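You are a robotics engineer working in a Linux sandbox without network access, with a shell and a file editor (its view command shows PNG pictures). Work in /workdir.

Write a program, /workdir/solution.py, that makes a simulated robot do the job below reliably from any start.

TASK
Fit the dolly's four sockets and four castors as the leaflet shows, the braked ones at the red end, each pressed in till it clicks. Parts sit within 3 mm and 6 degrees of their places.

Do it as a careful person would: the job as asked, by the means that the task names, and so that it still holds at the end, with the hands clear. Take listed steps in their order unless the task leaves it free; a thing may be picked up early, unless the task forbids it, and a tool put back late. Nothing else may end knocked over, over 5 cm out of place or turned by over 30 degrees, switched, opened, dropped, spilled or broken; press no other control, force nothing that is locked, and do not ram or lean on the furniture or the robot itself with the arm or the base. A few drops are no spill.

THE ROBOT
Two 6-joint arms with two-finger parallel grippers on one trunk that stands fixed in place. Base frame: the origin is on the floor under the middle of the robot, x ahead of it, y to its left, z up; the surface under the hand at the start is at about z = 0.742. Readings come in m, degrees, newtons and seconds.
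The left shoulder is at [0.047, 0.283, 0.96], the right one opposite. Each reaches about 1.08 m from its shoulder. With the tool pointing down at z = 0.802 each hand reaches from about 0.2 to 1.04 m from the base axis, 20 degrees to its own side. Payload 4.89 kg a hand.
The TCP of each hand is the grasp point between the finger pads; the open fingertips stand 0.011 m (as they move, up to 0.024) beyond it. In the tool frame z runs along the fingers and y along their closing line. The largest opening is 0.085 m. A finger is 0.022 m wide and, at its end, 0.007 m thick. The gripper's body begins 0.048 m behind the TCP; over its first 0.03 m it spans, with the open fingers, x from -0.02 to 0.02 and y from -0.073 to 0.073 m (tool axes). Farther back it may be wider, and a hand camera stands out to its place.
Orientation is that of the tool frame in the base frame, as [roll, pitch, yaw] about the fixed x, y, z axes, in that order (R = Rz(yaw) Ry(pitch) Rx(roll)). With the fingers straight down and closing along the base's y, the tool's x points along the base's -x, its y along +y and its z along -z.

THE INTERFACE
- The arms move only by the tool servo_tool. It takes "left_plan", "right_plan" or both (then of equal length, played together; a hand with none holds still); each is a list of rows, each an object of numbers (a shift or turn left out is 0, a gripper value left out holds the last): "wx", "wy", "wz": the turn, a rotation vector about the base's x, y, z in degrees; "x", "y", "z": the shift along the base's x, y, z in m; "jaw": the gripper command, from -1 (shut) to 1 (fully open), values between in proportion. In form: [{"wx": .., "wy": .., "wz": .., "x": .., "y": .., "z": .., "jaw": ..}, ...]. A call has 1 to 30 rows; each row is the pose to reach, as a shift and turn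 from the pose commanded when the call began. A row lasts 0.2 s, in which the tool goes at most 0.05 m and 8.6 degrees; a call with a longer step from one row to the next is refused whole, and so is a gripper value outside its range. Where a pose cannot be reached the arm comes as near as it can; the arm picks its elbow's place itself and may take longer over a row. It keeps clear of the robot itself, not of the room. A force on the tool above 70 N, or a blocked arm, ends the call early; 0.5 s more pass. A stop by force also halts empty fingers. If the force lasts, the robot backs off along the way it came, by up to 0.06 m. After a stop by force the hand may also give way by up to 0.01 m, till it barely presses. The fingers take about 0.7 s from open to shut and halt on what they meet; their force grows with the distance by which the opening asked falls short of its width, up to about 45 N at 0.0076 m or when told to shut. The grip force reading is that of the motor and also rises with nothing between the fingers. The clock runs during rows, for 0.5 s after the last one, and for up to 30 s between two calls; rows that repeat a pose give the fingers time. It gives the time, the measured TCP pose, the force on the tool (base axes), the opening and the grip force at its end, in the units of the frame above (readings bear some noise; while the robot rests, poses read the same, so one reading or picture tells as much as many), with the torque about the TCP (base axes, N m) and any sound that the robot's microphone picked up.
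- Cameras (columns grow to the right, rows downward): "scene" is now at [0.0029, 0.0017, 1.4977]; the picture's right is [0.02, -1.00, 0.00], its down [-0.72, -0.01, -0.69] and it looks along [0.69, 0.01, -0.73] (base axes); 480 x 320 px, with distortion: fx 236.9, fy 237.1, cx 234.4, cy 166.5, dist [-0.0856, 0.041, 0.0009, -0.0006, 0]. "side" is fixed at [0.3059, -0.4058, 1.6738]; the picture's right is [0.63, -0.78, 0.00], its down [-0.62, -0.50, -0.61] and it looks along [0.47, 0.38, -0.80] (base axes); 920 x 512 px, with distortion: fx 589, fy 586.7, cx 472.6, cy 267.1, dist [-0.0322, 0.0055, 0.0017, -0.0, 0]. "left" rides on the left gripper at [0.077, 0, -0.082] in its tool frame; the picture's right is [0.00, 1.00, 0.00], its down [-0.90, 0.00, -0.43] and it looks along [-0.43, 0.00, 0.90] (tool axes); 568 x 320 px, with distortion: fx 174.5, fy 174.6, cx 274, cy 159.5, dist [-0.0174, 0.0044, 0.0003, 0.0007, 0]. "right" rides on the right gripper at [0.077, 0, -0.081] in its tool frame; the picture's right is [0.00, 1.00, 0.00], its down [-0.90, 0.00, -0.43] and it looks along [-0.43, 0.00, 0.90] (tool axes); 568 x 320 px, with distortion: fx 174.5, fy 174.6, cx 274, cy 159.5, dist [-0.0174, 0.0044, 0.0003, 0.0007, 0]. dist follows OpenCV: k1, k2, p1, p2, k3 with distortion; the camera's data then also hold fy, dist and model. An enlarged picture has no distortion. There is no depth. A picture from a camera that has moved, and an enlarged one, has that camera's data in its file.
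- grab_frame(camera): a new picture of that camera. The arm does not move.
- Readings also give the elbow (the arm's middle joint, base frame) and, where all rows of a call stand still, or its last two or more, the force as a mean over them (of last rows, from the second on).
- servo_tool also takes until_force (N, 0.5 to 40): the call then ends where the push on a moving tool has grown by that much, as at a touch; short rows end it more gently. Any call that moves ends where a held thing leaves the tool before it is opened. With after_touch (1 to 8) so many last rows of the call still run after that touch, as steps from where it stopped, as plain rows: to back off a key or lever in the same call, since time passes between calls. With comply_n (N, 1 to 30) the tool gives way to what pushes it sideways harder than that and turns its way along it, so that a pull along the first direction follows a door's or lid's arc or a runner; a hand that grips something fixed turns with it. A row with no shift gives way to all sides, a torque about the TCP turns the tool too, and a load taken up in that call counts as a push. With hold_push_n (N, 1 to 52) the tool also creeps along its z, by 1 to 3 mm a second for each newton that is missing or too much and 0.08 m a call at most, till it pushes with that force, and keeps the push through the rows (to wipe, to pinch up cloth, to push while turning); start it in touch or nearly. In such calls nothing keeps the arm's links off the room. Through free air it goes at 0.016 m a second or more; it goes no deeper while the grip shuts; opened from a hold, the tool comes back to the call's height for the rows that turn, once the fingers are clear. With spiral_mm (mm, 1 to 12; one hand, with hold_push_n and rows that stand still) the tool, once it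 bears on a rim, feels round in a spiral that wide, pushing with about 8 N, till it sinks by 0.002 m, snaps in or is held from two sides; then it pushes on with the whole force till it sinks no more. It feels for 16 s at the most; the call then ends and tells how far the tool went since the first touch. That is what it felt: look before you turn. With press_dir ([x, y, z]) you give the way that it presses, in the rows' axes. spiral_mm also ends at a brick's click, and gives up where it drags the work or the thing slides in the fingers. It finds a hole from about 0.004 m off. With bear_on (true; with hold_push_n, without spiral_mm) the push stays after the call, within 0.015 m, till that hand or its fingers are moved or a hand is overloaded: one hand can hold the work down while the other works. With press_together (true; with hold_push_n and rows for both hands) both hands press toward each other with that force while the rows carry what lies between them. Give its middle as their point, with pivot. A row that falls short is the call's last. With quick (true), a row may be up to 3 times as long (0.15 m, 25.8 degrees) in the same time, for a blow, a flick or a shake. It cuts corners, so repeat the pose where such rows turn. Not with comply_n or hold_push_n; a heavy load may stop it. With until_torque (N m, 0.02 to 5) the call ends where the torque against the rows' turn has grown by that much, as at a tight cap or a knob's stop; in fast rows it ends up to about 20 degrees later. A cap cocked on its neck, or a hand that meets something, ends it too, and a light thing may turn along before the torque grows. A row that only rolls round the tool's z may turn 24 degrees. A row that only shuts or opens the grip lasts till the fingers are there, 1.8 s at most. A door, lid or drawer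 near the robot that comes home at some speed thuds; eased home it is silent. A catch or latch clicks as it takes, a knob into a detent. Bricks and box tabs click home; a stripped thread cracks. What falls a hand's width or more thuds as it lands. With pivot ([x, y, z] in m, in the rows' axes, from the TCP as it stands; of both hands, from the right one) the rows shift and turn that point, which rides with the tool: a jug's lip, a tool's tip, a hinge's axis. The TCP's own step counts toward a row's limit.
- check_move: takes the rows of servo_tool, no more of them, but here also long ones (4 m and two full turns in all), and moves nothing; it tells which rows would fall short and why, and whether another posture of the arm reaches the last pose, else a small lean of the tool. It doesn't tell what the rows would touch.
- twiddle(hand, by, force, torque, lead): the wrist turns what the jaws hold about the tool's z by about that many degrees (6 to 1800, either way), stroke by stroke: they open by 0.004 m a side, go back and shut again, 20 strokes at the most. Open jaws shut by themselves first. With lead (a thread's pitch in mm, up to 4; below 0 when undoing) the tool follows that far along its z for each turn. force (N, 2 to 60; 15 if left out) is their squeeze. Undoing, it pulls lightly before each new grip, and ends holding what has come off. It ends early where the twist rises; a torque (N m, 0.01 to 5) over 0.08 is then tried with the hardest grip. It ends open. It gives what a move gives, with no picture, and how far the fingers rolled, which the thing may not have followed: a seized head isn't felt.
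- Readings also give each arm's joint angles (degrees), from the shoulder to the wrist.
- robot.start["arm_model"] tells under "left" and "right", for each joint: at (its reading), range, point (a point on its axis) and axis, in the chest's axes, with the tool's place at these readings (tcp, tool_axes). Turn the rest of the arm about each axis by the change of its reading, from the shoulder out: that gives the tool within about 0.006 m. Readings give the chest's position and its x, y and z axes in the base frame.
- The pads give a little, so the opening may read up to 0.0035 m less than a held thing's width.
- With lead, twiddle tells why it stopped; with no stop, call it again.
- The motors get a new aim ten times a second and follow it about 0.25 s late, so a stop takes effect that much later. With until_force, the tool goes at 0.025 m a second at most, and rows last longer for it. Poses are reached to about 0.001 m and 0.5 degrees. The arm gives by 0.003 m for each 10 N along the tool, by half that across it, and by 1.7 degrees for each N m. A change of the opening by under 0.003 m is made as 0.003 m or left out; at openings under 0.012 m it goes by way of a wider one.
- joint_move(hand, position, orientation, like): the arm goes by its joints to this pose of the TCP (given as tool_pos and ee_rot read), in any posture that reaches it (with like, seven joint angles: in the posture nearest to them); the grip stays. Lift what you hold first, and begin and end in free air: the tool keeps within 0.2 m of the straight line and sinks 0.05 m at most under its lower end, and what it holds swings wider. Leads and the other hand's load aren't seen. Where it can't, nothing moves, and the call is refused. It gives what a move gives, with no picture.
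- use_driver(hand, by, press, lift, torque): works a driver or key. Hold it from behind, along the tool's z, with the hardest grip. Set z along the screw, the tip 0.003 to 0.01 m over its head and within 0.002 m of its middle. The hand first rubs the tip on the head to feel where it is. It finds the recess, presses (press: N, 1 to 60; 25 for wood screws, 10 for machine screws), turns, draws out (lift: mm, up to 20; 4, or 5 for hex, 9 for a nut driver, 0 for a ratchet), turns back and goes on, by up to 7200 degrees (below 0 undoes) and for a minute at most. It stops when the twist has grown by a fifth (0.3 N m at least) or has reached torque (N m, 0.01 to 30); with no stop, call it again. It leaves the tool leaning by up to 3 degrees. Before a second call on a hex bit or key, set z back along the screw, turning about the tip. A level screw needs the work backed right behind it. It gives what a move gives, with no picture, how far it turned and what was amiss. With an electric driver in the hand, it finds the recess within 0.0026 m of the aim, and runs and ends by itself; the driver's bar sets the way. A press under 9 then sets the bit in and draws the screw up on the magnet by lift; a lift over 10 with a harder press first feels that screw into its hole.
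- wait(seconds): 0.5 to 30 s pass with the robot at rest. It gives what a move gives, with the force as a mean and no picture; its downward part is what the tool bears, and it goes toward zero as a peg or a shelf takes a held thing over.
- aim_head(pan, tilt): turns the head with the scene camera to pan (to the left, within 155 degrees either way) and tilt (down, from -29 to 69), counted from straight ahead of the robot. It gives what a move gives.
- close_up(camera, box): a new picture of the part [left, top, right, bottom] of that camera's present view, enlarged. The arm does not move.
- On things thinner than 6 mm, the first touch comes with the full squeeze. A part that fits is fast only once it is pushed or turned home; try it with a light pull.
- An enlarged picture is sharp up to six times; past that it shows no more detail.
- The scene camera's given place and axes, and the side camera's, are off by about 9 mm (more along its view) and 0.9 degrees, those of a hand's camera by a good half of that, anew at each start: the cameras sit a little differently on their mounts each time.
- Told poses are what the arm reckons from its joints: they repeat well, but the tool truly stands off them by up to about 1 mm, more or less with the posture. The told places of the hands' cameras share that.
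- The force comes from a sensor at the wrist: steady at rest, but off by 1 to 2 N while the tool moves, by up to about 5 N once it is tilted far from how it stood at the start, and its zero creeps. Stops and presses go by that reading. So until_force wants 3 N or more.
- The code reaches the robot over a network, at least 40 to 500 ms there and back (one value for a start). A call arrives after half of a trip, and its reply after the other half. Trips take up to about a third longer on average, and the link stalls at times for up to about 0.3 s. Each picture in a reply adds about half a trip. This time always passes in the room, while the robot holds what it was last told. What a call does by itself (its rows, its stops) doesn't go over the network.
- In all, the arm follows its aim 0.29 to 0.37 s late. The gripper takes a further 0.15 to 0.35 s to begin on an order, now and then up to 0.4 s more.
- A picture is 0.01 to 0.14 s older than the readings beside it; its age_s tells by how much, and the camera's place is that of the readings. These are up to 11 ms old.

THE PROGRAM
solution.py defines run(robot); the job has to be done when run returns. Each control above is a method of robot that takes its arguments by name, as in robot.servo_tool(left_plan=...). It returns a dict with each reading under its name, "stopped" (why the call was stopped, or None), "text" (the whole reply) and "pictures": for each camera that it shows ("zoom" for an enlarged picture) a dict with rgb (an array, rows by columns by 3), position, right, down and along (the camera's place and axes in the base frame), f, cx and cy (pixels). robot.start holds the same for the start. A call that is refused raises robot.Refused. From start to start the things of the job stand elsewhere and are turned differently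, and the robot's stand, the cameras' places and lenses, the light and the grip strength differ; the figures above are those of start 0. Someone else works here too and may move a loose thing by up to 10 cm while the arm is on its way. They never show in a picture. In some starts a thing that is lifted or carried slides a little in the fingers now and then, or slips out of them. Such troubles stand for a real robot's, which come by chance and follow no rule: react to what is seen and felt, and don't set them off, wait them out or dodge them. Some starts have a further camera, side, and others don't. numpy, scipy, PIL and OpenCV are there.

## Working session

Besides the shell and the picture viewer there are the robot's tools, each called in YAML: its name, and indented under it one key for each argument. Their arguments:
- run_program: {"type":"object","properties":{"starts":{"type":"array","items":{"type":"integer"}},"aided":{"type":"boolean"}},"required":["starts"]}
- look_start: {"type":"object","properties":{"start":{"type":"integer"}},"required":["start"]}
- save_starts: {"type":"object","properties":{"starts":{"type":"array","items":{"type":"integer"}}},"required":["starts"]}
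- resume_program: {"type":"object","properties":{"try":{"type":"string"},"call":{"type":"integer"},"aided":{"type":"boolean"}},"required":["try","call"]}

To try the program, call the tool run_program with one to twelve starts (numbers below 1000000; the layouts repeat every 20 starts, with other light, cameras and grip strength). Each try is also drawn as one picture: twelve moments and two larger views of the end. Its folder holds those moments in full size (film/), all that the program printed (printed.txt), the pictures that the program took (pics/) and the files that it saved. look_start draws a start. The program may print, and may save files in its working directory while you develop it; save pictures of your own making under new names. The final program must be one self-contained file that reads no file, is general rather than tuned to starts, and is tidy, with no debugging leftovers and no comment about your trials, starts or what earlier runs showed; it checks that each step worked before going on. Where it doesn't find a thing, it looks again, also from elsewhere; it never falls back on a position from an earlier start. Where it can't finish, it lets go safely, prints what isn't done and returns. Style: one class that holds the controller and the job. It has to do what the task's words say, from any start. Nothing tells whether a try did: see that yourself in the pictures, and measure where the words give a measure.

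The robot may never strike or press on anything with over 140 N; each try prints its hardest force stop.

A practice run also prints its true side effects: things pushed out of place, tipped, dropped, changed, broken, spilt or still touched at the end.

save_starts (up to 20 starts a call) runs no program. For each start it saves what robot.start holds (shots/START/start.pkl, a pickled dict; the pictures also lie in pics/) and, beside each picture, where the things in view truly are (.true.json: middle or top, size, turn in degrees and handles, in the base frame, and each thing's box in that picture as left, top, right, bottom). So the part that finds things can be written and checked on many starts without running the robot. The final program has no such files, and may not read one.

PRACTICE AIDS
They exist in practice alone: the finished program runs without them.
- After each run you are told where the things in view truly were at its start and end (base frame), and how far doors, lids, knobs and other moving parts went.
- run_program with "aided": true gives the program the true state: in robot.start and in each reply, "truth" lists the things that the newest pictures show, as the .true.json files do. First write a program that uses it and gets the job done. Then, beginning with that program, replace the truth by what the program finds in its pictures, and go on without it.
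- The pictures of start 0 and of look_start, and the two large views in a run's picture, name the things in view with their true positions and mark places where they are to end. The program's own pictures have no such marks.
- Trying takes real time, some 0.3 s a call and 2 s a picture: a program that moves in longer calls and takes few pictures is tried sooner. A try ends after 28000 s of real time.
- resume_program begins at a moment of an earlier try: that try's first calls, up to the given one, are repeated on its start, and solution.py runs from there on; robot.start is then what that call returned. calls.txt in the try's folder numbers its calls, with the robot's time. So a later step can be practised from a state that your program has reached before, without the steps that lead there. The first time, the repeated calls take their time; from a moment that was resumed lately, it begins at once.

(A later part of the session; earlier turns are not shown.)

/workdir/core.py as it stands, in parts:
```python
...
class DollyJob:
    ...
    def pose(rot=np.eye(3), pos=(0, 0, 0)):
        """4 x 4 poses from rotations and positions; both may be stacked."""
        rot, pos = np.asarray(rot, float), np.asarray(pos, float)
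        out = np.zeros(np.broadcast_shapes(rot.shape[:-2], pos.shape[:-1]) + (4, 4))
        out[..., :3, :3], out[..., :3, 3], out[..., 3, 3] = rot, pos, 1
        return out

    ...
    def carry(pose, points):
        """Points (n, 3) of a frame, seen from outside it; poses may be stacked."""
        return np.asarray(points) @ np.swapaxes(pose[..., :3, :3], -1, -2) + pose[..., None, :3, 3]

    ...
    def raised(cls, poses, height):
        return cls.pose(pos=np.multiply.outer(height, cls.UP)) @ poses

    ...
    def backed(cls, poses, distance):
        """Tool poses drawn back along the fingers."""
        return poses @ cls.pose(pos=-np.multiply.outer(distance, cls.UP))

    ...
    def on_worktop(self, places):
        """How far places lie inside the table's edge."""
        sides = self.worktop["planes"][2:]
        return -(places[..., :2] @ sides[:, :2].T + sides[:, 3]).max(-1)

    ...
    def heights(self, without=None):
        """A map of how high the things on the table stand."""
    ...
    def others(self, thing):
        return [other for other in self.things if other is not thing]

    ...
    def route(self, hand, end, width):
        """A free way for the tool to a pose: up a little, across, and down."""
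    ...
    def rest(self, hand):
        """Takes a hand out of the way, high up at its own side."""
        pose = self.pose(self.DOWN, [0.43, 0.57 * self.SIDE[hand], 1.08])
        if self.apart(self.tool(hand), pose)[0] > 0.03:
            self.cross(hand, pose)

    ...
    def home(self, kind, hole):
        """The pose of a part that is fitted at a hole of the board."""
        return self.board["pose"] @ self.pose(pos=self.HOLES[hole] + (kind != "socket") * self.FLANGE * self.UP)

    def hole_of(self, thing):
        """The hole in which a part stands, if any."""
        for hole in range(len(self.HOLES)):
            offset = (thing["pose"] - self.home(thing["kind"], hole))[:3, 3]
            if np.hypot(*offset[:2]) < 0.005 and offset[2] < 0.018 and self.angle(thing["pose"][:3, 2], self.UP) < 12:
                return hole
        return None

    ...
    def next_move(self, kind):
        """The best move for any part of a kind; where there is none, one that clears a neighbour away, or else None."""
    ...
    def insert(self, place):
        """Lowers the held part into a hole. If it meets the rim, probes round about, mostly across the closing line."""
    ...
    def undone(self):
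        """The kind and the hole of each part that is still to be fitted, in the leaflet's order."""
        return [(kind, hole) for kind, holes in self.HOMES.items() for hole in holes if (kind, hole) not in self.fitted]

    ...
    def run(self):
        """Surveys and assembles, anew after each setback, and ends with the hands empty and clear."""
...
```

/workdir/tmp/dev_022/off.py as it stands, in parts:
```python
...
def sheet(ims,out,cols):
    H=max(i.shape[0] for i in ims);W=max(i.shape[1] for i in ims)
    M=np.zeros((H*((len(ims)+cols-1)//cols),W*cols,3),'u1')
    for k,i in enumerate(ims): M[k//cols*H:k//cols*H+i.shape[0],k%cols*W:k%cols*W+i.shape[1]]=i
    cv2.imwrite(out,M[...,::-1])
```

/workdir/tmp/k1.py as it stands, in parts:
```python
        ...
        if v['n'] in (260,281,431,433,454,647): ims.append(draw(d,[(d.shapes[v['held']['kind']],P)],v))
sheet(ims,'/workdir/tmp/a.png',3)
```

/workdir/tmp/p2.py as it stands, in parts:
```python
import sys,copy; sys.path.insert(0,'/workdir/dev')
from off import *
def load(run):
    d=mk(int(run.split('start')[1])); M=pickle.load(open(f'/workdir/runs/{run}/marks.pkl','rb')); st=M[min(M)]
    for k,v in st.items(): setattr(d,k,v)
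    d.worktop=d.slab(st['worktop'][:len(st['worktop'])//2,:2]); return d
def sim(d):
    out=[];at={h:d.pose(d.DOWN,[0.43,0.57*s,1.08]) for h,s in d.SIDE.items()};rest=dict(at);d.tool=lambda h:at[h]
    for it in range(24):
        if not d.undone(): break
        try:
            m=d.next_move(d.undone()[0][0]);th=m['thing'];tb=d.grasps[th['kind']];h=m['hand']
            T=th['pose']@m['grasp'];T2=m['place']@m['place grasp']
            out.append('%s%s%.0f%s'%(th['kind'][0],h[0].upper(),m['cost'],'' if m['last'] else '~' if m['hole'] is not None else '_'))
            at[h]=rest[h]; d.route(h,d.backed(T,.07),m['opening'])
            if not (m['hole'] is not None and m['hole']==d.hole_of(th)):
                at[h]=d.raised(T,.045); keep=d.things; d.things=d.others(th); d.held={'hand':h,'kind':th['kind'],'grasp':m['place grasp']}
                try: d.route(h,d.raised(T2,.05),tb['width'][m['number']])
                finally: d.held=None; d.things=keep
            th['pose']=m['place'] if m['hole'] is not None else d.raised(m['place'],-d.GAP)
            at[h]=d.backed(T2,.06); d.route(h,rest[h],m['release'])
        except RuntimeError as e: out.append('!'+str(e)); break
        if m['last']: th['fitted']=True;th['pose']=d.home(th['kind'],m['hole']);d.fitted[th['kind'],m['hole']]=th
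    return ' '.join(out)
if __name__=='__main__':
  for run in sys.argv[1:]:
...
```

```bash
cd /workdir && cat dev/p10_geom.py | head -120; sed -n '/def on_worktop/,/^$/p' dev/p25_search.py
```

```text
    # ------------------------------------------------------------------ geometry

    @staticmethod
    def turn(vector):
        """Rotation matrices of rotation vectors (radians)."""
        vector = np.asarray(vector, float)
        return Rotation.from_rotvec(vector.reshape(-1, 3)).as_matrix().reshape(vector.shape + (3,))

    @classmethod
    def about(cls, axis, degrees):
        """Rotation matrices about the axis with that number."""
        return cls.turn(np.radians(degrees)[..., None] * np.eye(3)[axis])

    @staticmethod
    def pose(rot=np.eye(3), pos=(0, 0, 0)):
        """4 x 4 poses from rotations and positions; both may be stacked."""
        rot, pos = np.asarray(rot, float), np.asarray(pos, float)
        out = np.zeros(np.broadcast_shapes(rot.shape[:-2], pos.shape[:-1]) + (4, 4))
        out[..., :3, :3], out[..., :3, 3], out[..., 3, 3] = rot, pos, 1
        return out

    @staticmethod
    def carry(pose, points):
        """Points (n, 3) of a frame, seen from outside it; poses may be stacked."""
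        return np.asarray(points) @ np.swapaxes(pose[..., :3, :3], -1, -2) + pose[..., None, :3, 3]

    @staticmethod
    def unit(vectors):
        return vectors / np.maximum(np.linalg.norm(vectors, axis=-1, keepdims=True), 1e-12)

    @staticmethod
    def angle(a, b):
        """Degrees between unit vectors."""
        return np.degrees(np.arccos(np.clip(np.sum(a * b, -1), -1, 1)))

    @classmethod
    def frame(cls, y, z):
        """The rotation with that z axis whose y axis is nearest to the given one."""
        x = cls.unit(np.cross(y, z))
        return np.stack([x, np.cross(z, x), z], -1)

    @classmethod
    def raised(cls, poses, height):
        return cls.pose(pos=np.multiply.outer(height, cls.UP)) @ poses

    @classmethod
    def backed(cls, poses, distance):
        """Tool poses drawn back along the fingers."""
        return poses @ cls.pose(pos=-np.multiply.outer(distance, cls.UP))

    @staticmethod
    def apart(a, b):
        """The distance and the angle between two poses."""
        return np.linalg.norm((a - b)[:3, 3]), np.degrees(Rotation.from_matrix(a[:3, :3] @ b[:3, :3].T).magnitude())

    # ------------------------------------------------------------------ shapes, drawn in millimetres

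    @classmethod
    def loft(cls, paint, rings, flat=False):
        """A convex solid through rings of corners. Of a flat one, a mere mark, only the last ring shows."""
        rings = np.asarray(rings, float) / 1000
        onward = np.roll(rings, -1, 1)
        middle = rings.mean((0, 1))
        caps = np.cross(rings[[0, -1], 1] - rings[[0, -1], 0], rings[[0, -1], 2] - rings[[0, -1], 1])
        sides = np.cross(onward[1:] - rings[:-1], rings[1:] - onward[:-1])
        faces = cls.unit(np.concatenate([caps[:1, None] + 0 * rings[:1], sides, caps[1:, None] + 0 * rings[:1]]))
        anchors = np.concatenate([rings[:1], rings])
        faces *= np.sign(np.sum(faces * (anchors - middle), -1, keepdims=True))
        planes = np.concatenate([faces, -np.sum(faces * anchors, -1, keepdims=True)], -1)
        edges = np.stack([rings, onward, faces[:-1], faces[1:]], 2)
        if not flat:
            sides = faces[1:-1]
            edges = np.concatenate([edges, np.stack([rings[:-1], rings[1:], sides, np.roll(sides, 1, 1)], 2)])
        return {"paint": paint, "flat": flat, "corners": rings.reshape(-1, 3),
                "planes": np.concatenate([planes[[0, -1], 0], planes[1:-1].reshape(-1, 4)]),
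                "edges": (edges[-1] if flat else edges).reshape(-1, 4, 3)}

    @classmethod
    def lathe(cls, paint, profile, at=(0, 0, 0), axis=2, sides=24, flat=False):
        """A round solid from (radius, height) pairs."""
        phi = 2 * np.pi * np.arange(sides) / sides
        rings = [np.stack([r * np.cos(phi), r * np.sin(phi), h + 0 * phi], 1) for r, h in profile]
        return cls.loft(paint, np.roll(rings, axis + 1, -1) + at, flat)

    @classmethod
    def prism(cls, paint, outline, y0, y1):
        """An outline in x and z, drawn out along y."""
        return cls.loft(paint, [[(x, y, z) for x, z in outline] for y in (y0, y1)])

    @classmethod
    def block(cls, paint, xs, ys, zs):
        return cls.prism(paint, [(xs[0], zs[0]), (xs[1], zs[0]), (xs[1], zs[1]), (xs[0], zs[1])], *ys)

    @classmethod
    def shape(cls, solids, spacing):
        """Solids joined into a rigid thing, with points strewn along its edges."""
        a, b, face1, face2 = np.concatenate([s["edges"] for s in solids]).transpose(1, 0, 2)
        length = np.linalg.norm(b - a, axis=1)
        count = np.ceil(length / spacing + 0.0137).astype(int)
        edge = np.repeat(np.arange(len(a)), count)
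        share = (np.arange(len(edge)) - np.repeat(np.cumsum(count) - count, count) + 0.5) / count[edge]
        corners = np.concatenate([s["corners"] for s in solids])
        solids = [s for s in solids if not s["flat"]]
        planes = [s["planes"] for s in solids]
        return {"solids": solids, "corners": corners, "middle": (corners.min(0) + corners.max(0)) / 2,
                "planes": np.concatenate(planes).astype(np.float32),
                "starts": np.cumsum([0] + [len(p) for p in planes[:-1]]),
                "points": a[edge] + share[:, None] * (b - a)[edge], "along": cls.unit(b - a)[edge],
                "faces": np.stack([face1, face2])[:, edge], "length": (length / count)[edge],
                "crease": cls.angle(face1, face2)[edge] > 25}

    @staticmethod
    def pierce(shape, a, b, margin=0.0):
        """For segments from a to b: the share at which each enters each solid, 2 where it misses."""
        normals, offsets = shape["planes"][:, :3].T, shape["planes"][:, 3] + np.float32(margin)
        first = np.asarray(a, np.float32) @ normals + offsets
        rise = np.asarray(b, np.float32) @ normals + offsets - first
        rise[np.abs(rise) < 1e-9] = 1e-9
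        share = -first / rise
        enter = np.maximum.reduceat(np.where(rise < 0, share, 0), shape["starts"], 1).clip(0)
    def on_worktop(self, places):
        """How far places lie inside the table's edge."""
        sides = self.worktop["planes"][2:]
        return -(places[..., :2] @ sides[:, :2].T + sides[:, 3]).max(-1)
```

```bash
cd /workdir && nproc && cat > tmp/p4.py <<'E'
import sys,copy; sys.path.insert(0,'/workdir/dev'); sys.path.insert(0,'/workdir/tmp')
from off import *
from p2 import load
from multiprocessing import Pool
def px(d,p): return tuple(int(round(v)) for v in ((0.8-p[1])/0.004,(1.3-p[0])/0.004))
def sim(run):
    d=load(run); out=[];at={h:d.pose(d.DOWN,[0.43,0.57*s,1.08]) for h,s in d.SIDE.items()};rest=dict(at);d.tool=lambda h:at[h]
    H=d.heights(); im=np.clip((H-d.TABLE)*3000,0,200)[::-2,::-2].astype('u1'); im=np.pad(im,((0,30),(0,0))); im=np.dstack([im]*3).copy()
    c=d.worktop['corners']; c=c[:len(c)//2]
    cv2.polylines(im,[np.array([px(d,p) for p in c])],True,(0,200,0))
    for it in range(24):
        if not d.undone(): break
        try:
            m=d.next_move(d.undone()[0][0])
            if m is None: out.append('NUDGE'); break
            th=m['thing'];tb=d.grasps[th['kind']];h=m['hand']
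            T=th['pose']@m['grasp'];T2=m['place']@m['place grasp']
            s='%s%s%.0f%s[w%.0f c%.1f]'%(th['kind'][0],h[0].upper(),m['cost'],'' if m['last'] else '~' if m['hole'] is not None else '_',1000*tb['width'][m['number']],tb['cost'][m['number']])
            at[h]=rest[h]; d.route(h,d.backed(T,.07),m['opening'])
            if not (m['hole'] is not None and m['hole']==d.hole_of(th)):
                at[h]=d.raised(T,.045); keep=d.things; d.things=d.others(th); d.held={'hand':h,'kind':th['kind'],'grasp':m['place grasp']}
                try: w=np.concatenate([at[h][None],d.route(h,d.raised(T2,.05),tb['width'][m['number']])])
                finally: d.held=None; d.things=keep
                P=d.carry(w@np.linalg.inv(m['place grasp']),[d.shapes[th['kind']]['middle']])[:,0]
                e=d.on_worktop(P); s+='e%.0f/%.0f z%.0f n%d'%(100*e.min(),100*min(e[0],e[-1]),100*(P[:,2].max()-d.TABLE),len(w))
                cv2.polylines(im,[np.array([px(d,p) for p in P])],False,(255,255,0) if th['kind']=='socket' else (255,60,60))
                if m['hole'] is None: cv2.circle(im,px(d,P[-1]),5,(0,255,255))
            out.append(s)
            th['pose']=m['place'] if m['hole'] is not None else d.raised(m['place'],-d.GAP)
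            at[h]=d.backed(T2,.06); d.route(h,rest[h],m['release'])
        except RuntimeError as e: out.append('!'+str(e)); break
        if m['last']: th['fitted']=True;th['pose']=d.home(th['kind'],m['hole']);d.fitted[th['kind'],m['hole']]=th
    cv2.putText(im,run[4:],(2,12),0,.45,(255,255,255))
    return run,out,im
if __name__=='__main__':
    runs={}
    for f in sorted(glob.glob('/workdir/runs/02[023]*/marks.pkl')):
        r=f.split('/')[-2]; runs[int(r.split('start')[1])%20]=r
    with Pool(4) as p: R=p.map(sim,[runs[k] for k in sorted(runs)],1)
    for r,o,im in R: print(r[4:],' | '.join(o))
    sheet([im for _,_,im in R],'/workdir/tmp/a.png',4)
E
time OMP_NUM_THREADS=1 python3 tmp/p4.py
```

```text
2
start500 sL0[w28 c0.0]e27/27 z10 n38 | sL0[w28 c0.0]e34/34 z10 n37 | sL0[w28 c0.0]e30/30 z9 n16 | sL0[w28 c0.0]e26/26 z12 n32 | bR1[w28 c0.5]e33/33 z13 n11 | bR13_[w50 c0.6]e17/17 z8 n21 | bR8~[w50 c0.6]e22/22 z16 n20 | bL-1[w28 c0.5] | pR1[w28 c0.5]e30/30 z13 n7 | pR8~[w50 c0.6]e18/20 z13 n22 | pR-1[w28 c0.5]
start501 sL0[w28 c0.0]e28/28 z12 n15 | sL0[w28 c0.0]e38/41 z10 n12 | sL0[w28 c0.0]e23/23 z9 n11 | sL0[w28 c0.0]e20/20 z10 n14 | bL1[w28 c0.5]e31/31 z13 n13 | bR13_[w50 c0.6]e15/15 z13 n16 | bR7~[w50 c0.6]e15/15 z16 n23 | bL-1[w28 c0.5] | pR1[w28 c0.5]e20/22 z16 n42 | pL8~[w50 c0.6]e17/18 z16 n18 | pL-1[w28 c0.5]
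start302 sL0[w28 c0.0]e17/17 z12 n22 | sL0[w28 c0.0]e33/33 z9 n12 | sL0[w28 c0.0]e24/24 z13 n21 | sL0[w28 c0.0]e28/28 z10 n39 | bR8~[w50 c0.6]e15/15 z18 n21 | bL-1[w28 c0.5] | bR8~[w50 c0.6]e23/23 z16 n23 | bL-1[w28 c0.5] | pR1[w28 c0.5]e24/24 z13 n7 | pR8~[w50 c0.6]e20/20 z13 n35 | pL-1[w28 c0.5]
start603 sL0[w28 c0.0]e27/27 z10 n12 | sL0[w28 c0.0]e23/23 z10 n9 | sL0[w28 c0.0]e26/26 z10 n25 | sL0[w28 c0.0]e33/33 z9 n12 | bL8~[w50 c0.6]e29/29 z13 n27 | bL-1[w28 c0.5] | bR15_[w32 c3.0]e20/20 z7 n17 | bL7~[w50 c0.6]e17/22 z18 n31 | bL-1[w28 c0.5] | pR19_[w10 c4.0]e12/12 z7 n13 | pL7~[w50 c0.6]e12/12 z26 n21 | pL-1[w28 c0.5] | pR20_[w10 c5.0]e12/12 z15 n16 | pL7~[w50 c0.6]e12/12 z16 n27 | pL-1[w28 c0.5]
start604 sL0[w28 c0.0]e28/28 z9 n12 | sL0[w28 c0.0]e25/25 z12 n18 | sL0[w28 c0.0]e26/26 z10 n29 | sL2[w28 c0.0]e30/31 z13 n12 | bR10~[w50 c0.6]e19/19 z13 n32 | bL1[w28 c2.0] | bL18_[w50 c1.4]e12/12 z10 n23 | bR10~[w50 c0.6]e12/12 z13 n23 | bR1[w28 c2.0] | pR8~[w50 c0.6]e16/16 z16 n20 | pL-1[w28 c0.5] | pR18_[w10 c5.0]e12/12 z18 n15 | pR7~[w50 c0.6]e12/12 z13 n29 | pL-1[w28 c0.5]
start305 sL0[w28 c0.0]e30/33 z10 n13 | sL0[w28 c0.0]e29/29 z10 n13 | sL0[w28 c0.0]e27/27 z10 n20 | sL0[w28 c0.0]e27/27 z10 n12 | bR1[w28 c0.5]e28/28 z13 n9 | bR9~[w50 c0.6]e18/18 z16 n22 | bL-1[w28 c0.5] | pR1[w28 c0.5]e34/34 z13 n27 | pL1[w28 c0.5]e30/30 z20 n30
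start306 sL0[w28 c0.0]e24/24 z13 n13 | sL0[w28 c0.0]e31/31 z10 n5 | sL0[w28 c0.0]e24/24 z10 n16 | sL0[w28 c0.0]e31/31 z9 n20 | bL1[w28 c0.5]e26/26 z13 n20 | bR8~[w50 c1.0]e22/22 z16 n26 | bL-1[w28 c0.5] | pR8~[w50 c0.6]e20/20 z13 n25 | pR-1[w28 c0.5] | pR13~[w50 c0.6]e28/28 z16 n27 | pL4~[w50 c0.3] | pL-1[w28 c0.5]
start607 sL0[w28 c0.0]e27/27 z9 n10 | sL0[w28 c0.0]e28/28 z9 n12 | sL0[w28 c0.0]e36/36 z10 n11 | sL3[w28 c0.0]e26/29 z13 n17 | bR1[w28 c0.5]e30/30 z16 n13 | bR13_[w50 c0.6]e19/19 z13 n18 | bL7~[w50 c0.6]e7/19 z26 n23 | bL-1[w28 c0.5] | pR1[w28 c0.5]e35/35 z13 n34 | pR9~[w50 c0.6]e14/14 z20 n20 | pL-0[w28 c0.5]
start308 sL0[w28 c0.0]e29/29 z9 n9 | sL0[w28 c0.0]e27/27 z10 n28 | sL0[w28 c0.0]e27/27 z9 n28 | sR0[w28 c0.0]e27/27 z10 n14 | bR8~[w50 c0.6]e24/24 z13 n25 | bL-1[w28 c0.5] | bR13_[w50 c0.6]e14/14 z10 n19 | bL8~[w50 c0.6]e14/14 z16 n20 | bL-1[w28 c0.5] | pR8~[w50 c0.6]e19/24 z13 n20 | pL-1[w28 c0.5] | pR18_[w10 c5.0]e14/14 z14 n21 | pR8~[w50 c0.6]e14/14 z16 n27 | pR-1[w28 c0.5]
start609 sL0[w28 c0.0]e21/21 z9 n33 | sL0[w28 c0.0]e16/16 z10 n42 | sL0[w28 c0.0]e32/32 z9 n11 | sL2[w28 c0.0]e31/36 z13 n17 | bL1[w28 c0.5]e23/23 z13 n21 | bR8~[w50 c0.6]e15/15 z20 n42 | bL-1[w28 c0.5] | pR8~[w50 c0.6]e32/32 z13 n27 | pL-1[w28 c0.5] | pR19_[w10 c4.0]e16/16 z15 n20 | pL7~[w50 c0.6]e16/16 z16 n18 | pL-1[w28 c0.5]
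start610 sL0[w28 c0.0]e28/28 z10 n27 | sL0[w28 c0.0]e22/22 z10 n12 | sL0[w28 c0.0]e26/26 z10 n14 | sL11_[w32 c3.0]e19/19 z7 n33 | sL2[w28 c0.0]e19/19 z9 n25 | bR1[w28 c0.5]e22/22 z13 n20 | bR9~[w50 c1.0]e23/23 z25 n27 | bL-1[w28 c0.5] | pR1[w28 c0.5]e28/29 z13 n19 | pL8~[w50 c0.6]e20/20 z18 n21 | pL-1[w28 c0.5]
start311 sL0[w28 c0.0]e29/29 z10 n24 | sL0[w28 c0.0]e27/27 z10 n22 | sL0[w28 c0.0]e35/35 z9 n11 | sL7[w28 c0.0]e31/32 z9 n39 | bR1[w28 c0.5]e22/22 z13 n20 | bL16_[w32 c3.0]e20/20 z7 n7 | bL8~[w50 c0.6]e20/20 z25 n19 | bL-1[w28 c0.5] | pR1[w28 c0.5]e26/26 z13 n8 | pR8~[w50 c0.6]e28/30 z20 n20 | pR-1[w28 c0.5]
start512 sL0[w28 c0.0]e34/34 z9 n12 | sL0[w28 c0.0]e28/28 z13 n21 | sL0[w28 c0.0]e16/16 z9 n8 | sL11_[w18 c1.5]e17/20 z10 n21 | sL2[w28 c0.0]e19/19 z13 n20 | bR8~[w50 c0.6]e35/38 z20 n20 | bL-1[w28 c0.5] | bL9~[w50 c0.6]e17/17 z13 n21 | bL-1[w28 c0.5] | pR1[w28 c0.5]e15/15 z13 n40 | pR8~[w50 c0.6]e18/18 z16 n17 | pL-1[w28 c0.5]
start313 sL0[w28 c0.0]e29/29 z10 n16 | sL0[w28 c0.0]e35/35 z10 n6 | sL0[w28 c0.0]e24/24 z12 n14 | sL0[w28 c0.0]e29/29 z12 n15 | bL1[w28 c0.5]e27/27 z13 n16 | bR18_[w10 c5.0]e16/16 z14 n19 | bL8~[w50 c0.6]e16/16 z20 n19 | bL-1[w28 c0.5] | pR8~[w50 c0.6]e17/17 z16 n22 | pL-1[w28 c0.5] | pR8~[w50 c0.6]e22/22 z16 n23 | pR-1[w28 c0.5]
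start514 sL0[w28 c0.0]e28/28 z10 n29 | sL0[w28 c0.0]e26/26 z10 n16 | sL0[w28 c0.0]e26/26 z9 n19 | sR1[w28 c0.0]e25/25 z12 n41 | bR1[w28 c0.5]e29/29 z13 n15 | bR9~[w50 c1.0]e28/28 z16 n23 | bL-1[w28 c0.5] | pR8~[w50 c0.6]e20/20 z16 n26 | pR-1[w28 c0.5] | pR10~[w50 c1.0]e28/28 z26 n24 | pR-1[w28 c0.5]
start315 sL0[w28 c0.0]e30/30 z9 n7 | sL0[w28 c0.0]e37/37 z9 n12 | sL0[w28 c0.0]e15/15 z10 n23 | sL0[w28 c0.0]e15/15 z10 n13 | bR1[w28 c0.5]e24/24 z13 n11 | bR8~[w50 c0.6]e24/28 z25 n40 | bL-1[w28 c0.5] | pR9~[w50 c1.0]e11/14 z20 n20 | pL-1[w28 c0.5] | pL11~[w50 c1.0]e14/14 z20 n18 | pL-1[w28 c0.5]
start516 sL0[w28 c0.0]e29/29 z9 n33 | sL0[w28 c0.0]e22/22 z9 n20 | sL2[w28 c0.0]e32/32 z10 n34 | sL11_[w18 c1.5]e10/12 z10 n27 | sL2[w28 c0.0]e12/12 z10 n30 | bR1[w28 c0.5]e30/30 z13 n19 | bR15_[w32 c3.0]e12/12 z13 n24 | bL7~[w50 c0.6]e12/12 z20 n18 | bL-1[w28 c0.5] | pR6~[w50 c0.3]e32/33 z13 n12 | pL-1[w28 c0.5] | pL8~[w50 c1.0]e19/19 z16 n29 | pR-1[w28 c0.5]
start517 sL0[w28 c0.0]e35/35 z10 n11 | sL0[w28 c0.0]e23/23 z12 n17 | sL0[w28 c0.0]e26/26 z10 n8 | sL2[w28 c0.0]e21/21 z13 n16 | bL1[w28 c0.5]e28/28 z13 n28 | bR8~[w50 c0.6]e16/16 z20 n19 | bL-1[w28 c0.5] | pR8~[w50 c0.6]e27/27 z16 n24 | pL-1[w28 c0.5] | pR8~[w50 c0.6]e14/14 z20 n23 | pL-1[w28 c0.5]
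start518 sL0[w28 c0.0]e31/31 z9 n29 | sL0[w28 c0.0]e33/33 z9 n7 | sL0[w28 c0.0]e30/30 z10 n12 | sR0[w28 c0.0]e26/26 z13 n21 | bR1[w28 c0.5]e25/25 z16 n12 | bR9~[w50 c0.6]e18/18 z16 n31 | bL-1[w28 c0.5] | pR1[w28 c0.5]e30/30 z13 n6 | pR23_[w10 c5.0]e13/13 z7 n11 | pR8~[w50 c0.6]e16/16 z16 n34 | pR-1[w28 c0.5]
start519 sL0[w28 c0.0]e17/17 z10 n12 | sL0[w28 c0.0]e23/23 z9 n5 | sL0[w28 c0.0]e26/26 z10 n49 | sL0[w28 c0.0]e30/30 z9 n17 | bR8~[w50 c0.6]e16/16 z16 n35 | bL-1[w28 c0.5] | bL13_[w50 c0.6]e12/12 z7 n6 | bL7~[w50 c0.6]e1/12 z26 n24 | bL-1[w28 c0.5] | pR8~[w50 c0.6]e19/19 z20 n19 | pR-1[w28 c0.5] | pR14_[w50 c0.6]e12/12 z7 n14 | pL8~[w50 c0.6]e12/12 z13 n30 | pL-1[w28 c0.5]
real	2m50.390s
user	5m19.867s
sys	0m8.171s
```

View /workdir/tmp/a.png

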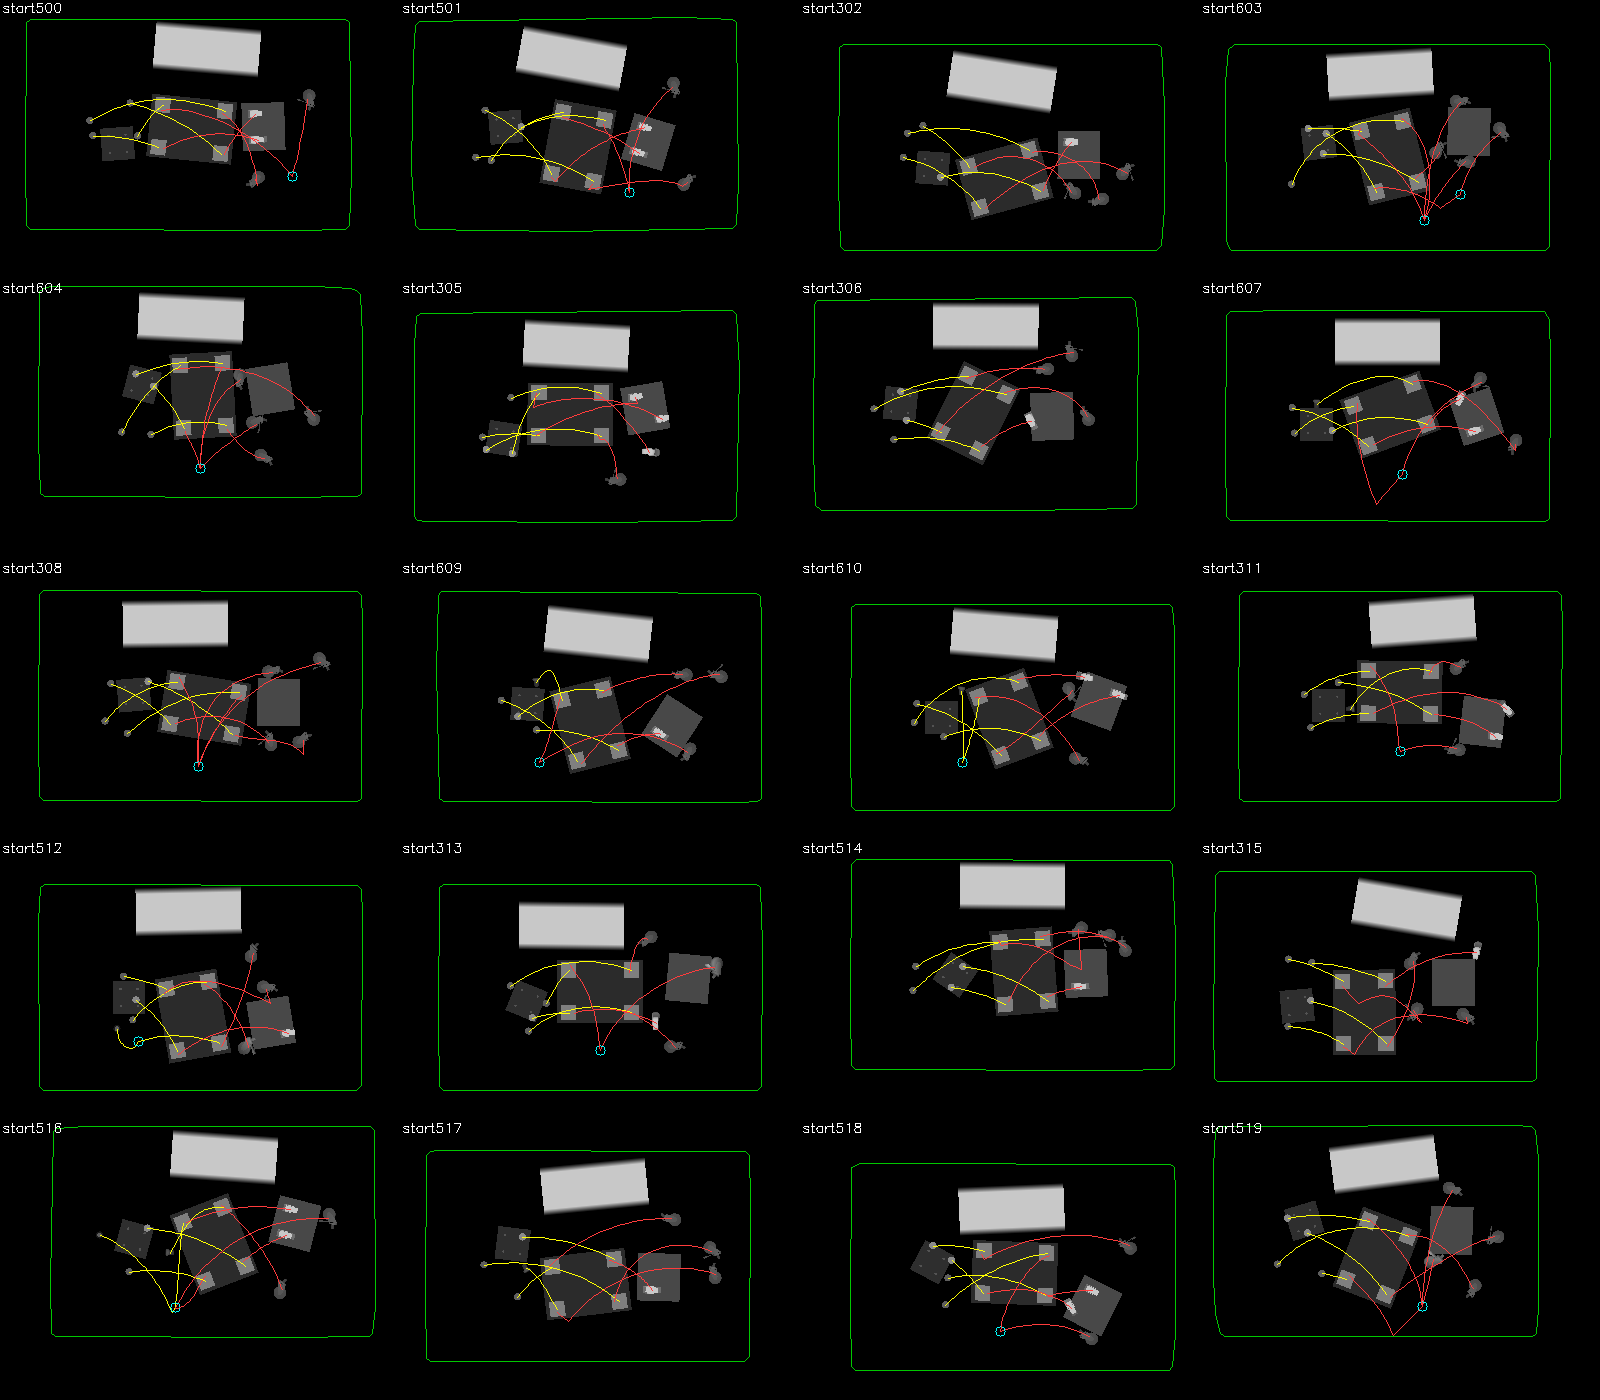

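```bash
cd /workdir && for f in runs/0{14,18,19,20,21,22,23}*/notes.txt; do python3 - "$f" <<'E'
import sys,re
L=open(sys.argv[1]).read().split('\n')
for i,l in enumerate(L):
    if 'slipped' in l:
        mv=[m for m in L[:i] if ' MOVE ' in m][-1]
        prev=L[i-1]
        ex=[]
        for m in L[i+1:]:
            if ' MOVE ' in m: break
            if ' examine ' in m: ex.append(re.sub(r'.*?\] ','',m,1)[:60])
        print(sys.argv[1].split('/')[1], re.sub(r'.*MOVE ','',mv)[:90]); print('    ',prev[:200]); print('    ->',ex)
E
done 2>&1 | head -120
```

```text
Traceback (most recent call last):
  File "<stdin>", line 2, in <module>
FileNotFoundError: [Errno 2] No such file or directory: 'runs/014*/notes.txt'
<stdin>:10: DeprecationWarning: 'count' is passed as positional argument
020_start302 socket [0.6714 0.3871 0.7578] left cost 0.0 w 0.028 op 0.05 tilts 0 0 hole 0 True
       96  283       follow  4 (left the held thing left the tool; the commanded pose is now the measured one  [0.6712 0.3878 0.8315] F [-1  0  0] w 0.0
    -> ['socket [0.6795 0.3747 0.7531] tilt 78 yaw 37.7 | err [-0.5 -']
020_start302 braked [ 0.5312 -0.2846  0.7573] right cost 7.6 w 0.05 op 0.072 tilts 47 45 hole 0 False
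      241  589       follow  25 (right the held thing left the tool; the commanded pose is now the measured one  [0.4826 0.0399 0.9165] F [0 2 0] w 0.0
    -> ['braked [ 0.6247 -0.0841  0.7707] tilt 91 yaw 176.8 | err [-0']
<stdin>:10: DeprecationWarning: 'count' is passed as positional argument
020_start306 braked [ 1.0121 -0.2927  0.7567] right cost 7.9 w 0.05 op 0.072 tilts 31 60 hole 1 False
      204  521       follow  4 (right the held thing left the tool; the commanded pose is now the measured one  [ 0.9894 -0.2871  0.8155] F [2 0 2] w 0.0389
    -> ['braked [ 1.0136 -0.295   0.7569] tilt 91 yaw -99.8 | err [-0']
<stdin>:10: DeprecationWarning: 'count' is passed as positional argument
020_start309 socket [0.7393 0.3946 0.7573] left cost 0.0 w 0.028 op 0.05 tilts 0 0 hole 2 True
      140  367       follow  7 (left the held thing left the tool; the commanded pose is now the measured one  [0.7991 0.217  0.848 ] F [0 0 0] w 0.0
    -> ['socket [0.8128 0.3079 0.7531] tilt 78 yaw 16.0 | err [-1.2 -']
020_start309 plain [0.4896 0.2411 0.7563] left cost 7.9 w 0.05 op 0.072 tilts 33 60 hole 3 False
      362  963       follow  4 (left the held thing left the tool; the commanded pose is now the measured one  [0.5123 0.2328 0.8124] F [3 0 1] w 0.0372
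    -> ['plain [0.485  0.2358 0.7562] tilt 92 yaw 80.1 | err [ 0.  -0']
<stdin>:10: DeprecationWarning: 'count' is passed as positional argument
020_start313 plain [ 0.9059 -0.1894  0.7565] right cost 8.1 w 0.05 op 0.072 tilts 32 60 hole 3 False
      309  739       follow  16 (right the held thing left the tool; the commanded pose is now the measured one  [ 0.8488 -0.1444  0.8709] F [3 2 0] w 0.0
    -> ['plain [ 0.8658 -0.1357  0.7565] tilt 92 yaw 34.0 | err [-1.2']
020_start313 plain [0.4602 0.0004 0.7569] right cost 7.9 w 0.05 op 0.072 tilts 32 60 hole 3 False
      354  857       follow  6 (right the held thing left the tool; the commanded pose is now the measured one ['heard: thud, thud'] [ 0.4729 -0.0091  0.8556] F [-1 -1  0] w 0.0
    -> ['plain [0.4641 0.0957 0.7562] tilt 92 yaw -64.3 | err [-0.9 -']
Traceback (most recent call last):
  File "<stdin>", line 2, in <module>
FileNotFoundError: [Errno 2] No such file or directory: 'runs/021*/notes.txt'
<stdin>:10: DeprecationWarning: 'count' is passed as positional argument
022_start500 socket [0.8183 0.4406 0.7569] left cost 0.3 w 0.028 op 0.05 tilts 15 15 hole 3 True
      172  443       follow  16 (left the held thing left the tool; the commanded pose is now the measured one  [0.8967 0.1614 0.8596] F [0 0 0] w 0.0
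    -> ['socket [0.9111 0.3192 0.7569] tilt 179 yaw 127.2 | err [ 0.1']
<stdin>:10: DeprecationWarning: 'count' is passed as positional argument
022_start504 plain [0.5544 0.0021 0.7564] left cost 7.8 w 0.05 op 0.072 tilts 32 60 hole 2 False
      361  939       follow  1 (left the held thing left the tool; the commanded pose is now the measured one  [0.5613 0.0258 0.812 ] F [0 0 2] w 0.0
    -> ['plain [ 0.5417 -0.0045  0.7563] tilt 92 yaw -9.3 | err [ 0.7']
<stdin>:10: DeprecationWarning: 'count' is passed as positional argument
022_start512 socket [0.5453 0.3323 0.7571] left cost 11.2 w 0.0178 op 0.04 tilts 44 57 hole None False
      160  375       follow  4 (left the held thing left the tool; the commanded pose is now the measured one  [0.5538 0.3217 0.8224] F [-2  1  1] w 0.0
    -> ['socket [0.543  0.3409 0.757 ] tilt 180 yaw -119.2 | err [-0.']
022_start512 plain [ 0.5281 -0.3504  0.7904] right cost 0.5 w 0.028 op 0.05 tilts 0 0 hole 2 True
      287  683       follow  12 (right the held thing left the tool; the commanded pose is now the measured one  [ 0.5485 -0.2295  0.8633] F [-1  0  0] w 0.0
    -> ['plain [ 0.7511 -0.2743  0.7574] tilt 92 yaw 173.9 | err [ 0.']
<stdin>:10: DeprecationWarning: 'count' is passed as positional argument
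022_start518 socket [0.6688 0.2086 0.7571] left cost 0.0 w 0.028 op 0.05 tilts 0 0 hole 2 True
      153  362       follow  9 (left the held thing left the tool; the commanded pose is now the measured one  [ 0.6389 -0.1     0.8591] F [0 0 0] w 0.0
    -> ['socket [ 0.657  -0.0515  0.7678] tilt 78 yaw -66.6 | err [ 0']
022_start518 socket [0.7976 0.2681 0.7724] left cost 0.3 w 0.028 op 0.05 tilts 15 15 hole 2 True
      180  433       follow  4 (left the held thing left the tool; the commanded pose is now the measured one  [0.799  0.2637 0.8457] F [ 0  0 -1] w 0.0
    -> ['socket [0.8624 0.2728 0.7534] tilt 78 yaw -58.8 | err [ 0.4 ']
<stdin>:10: DeprecationWarning: 'count' is passed as positional argument
023_start518 socket [0.7976 0.2683 0.7723] left cost 0.0 w 0.028 op 0.05 tilts 0 0 hole 1 True
      129  307       follow  4 (left the held thing left the tool; the commanded pose is now the measured one  [0.7976 0.268  0.8459] F [0 0 0] w 0.0
    -> ['socket [0.7968 0.2694 0.7726] tilt 0 yaw -10.3 | err [ 0.8  ']
023_start518 braked [ 0.5494 -0.2846  0.7891] right cost 0.6 w 0.028 op 0.05 tilts 10 0 hole 0 True
      235  543       follow  10 (right the held thing left the tool; the commanded pose is now the measured one  [0.6102 0.0548 0.914 ] F [ 0  0 -1] w 0.0
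    -> ['braked [ 0.6499 -0.0403  0.7705] tilt 91 yaw -154.2 | err [ ', 'braked [ 0.6615 -0.0691  0.7708] tilt 92 yaw -173.3 | err [ ']
```

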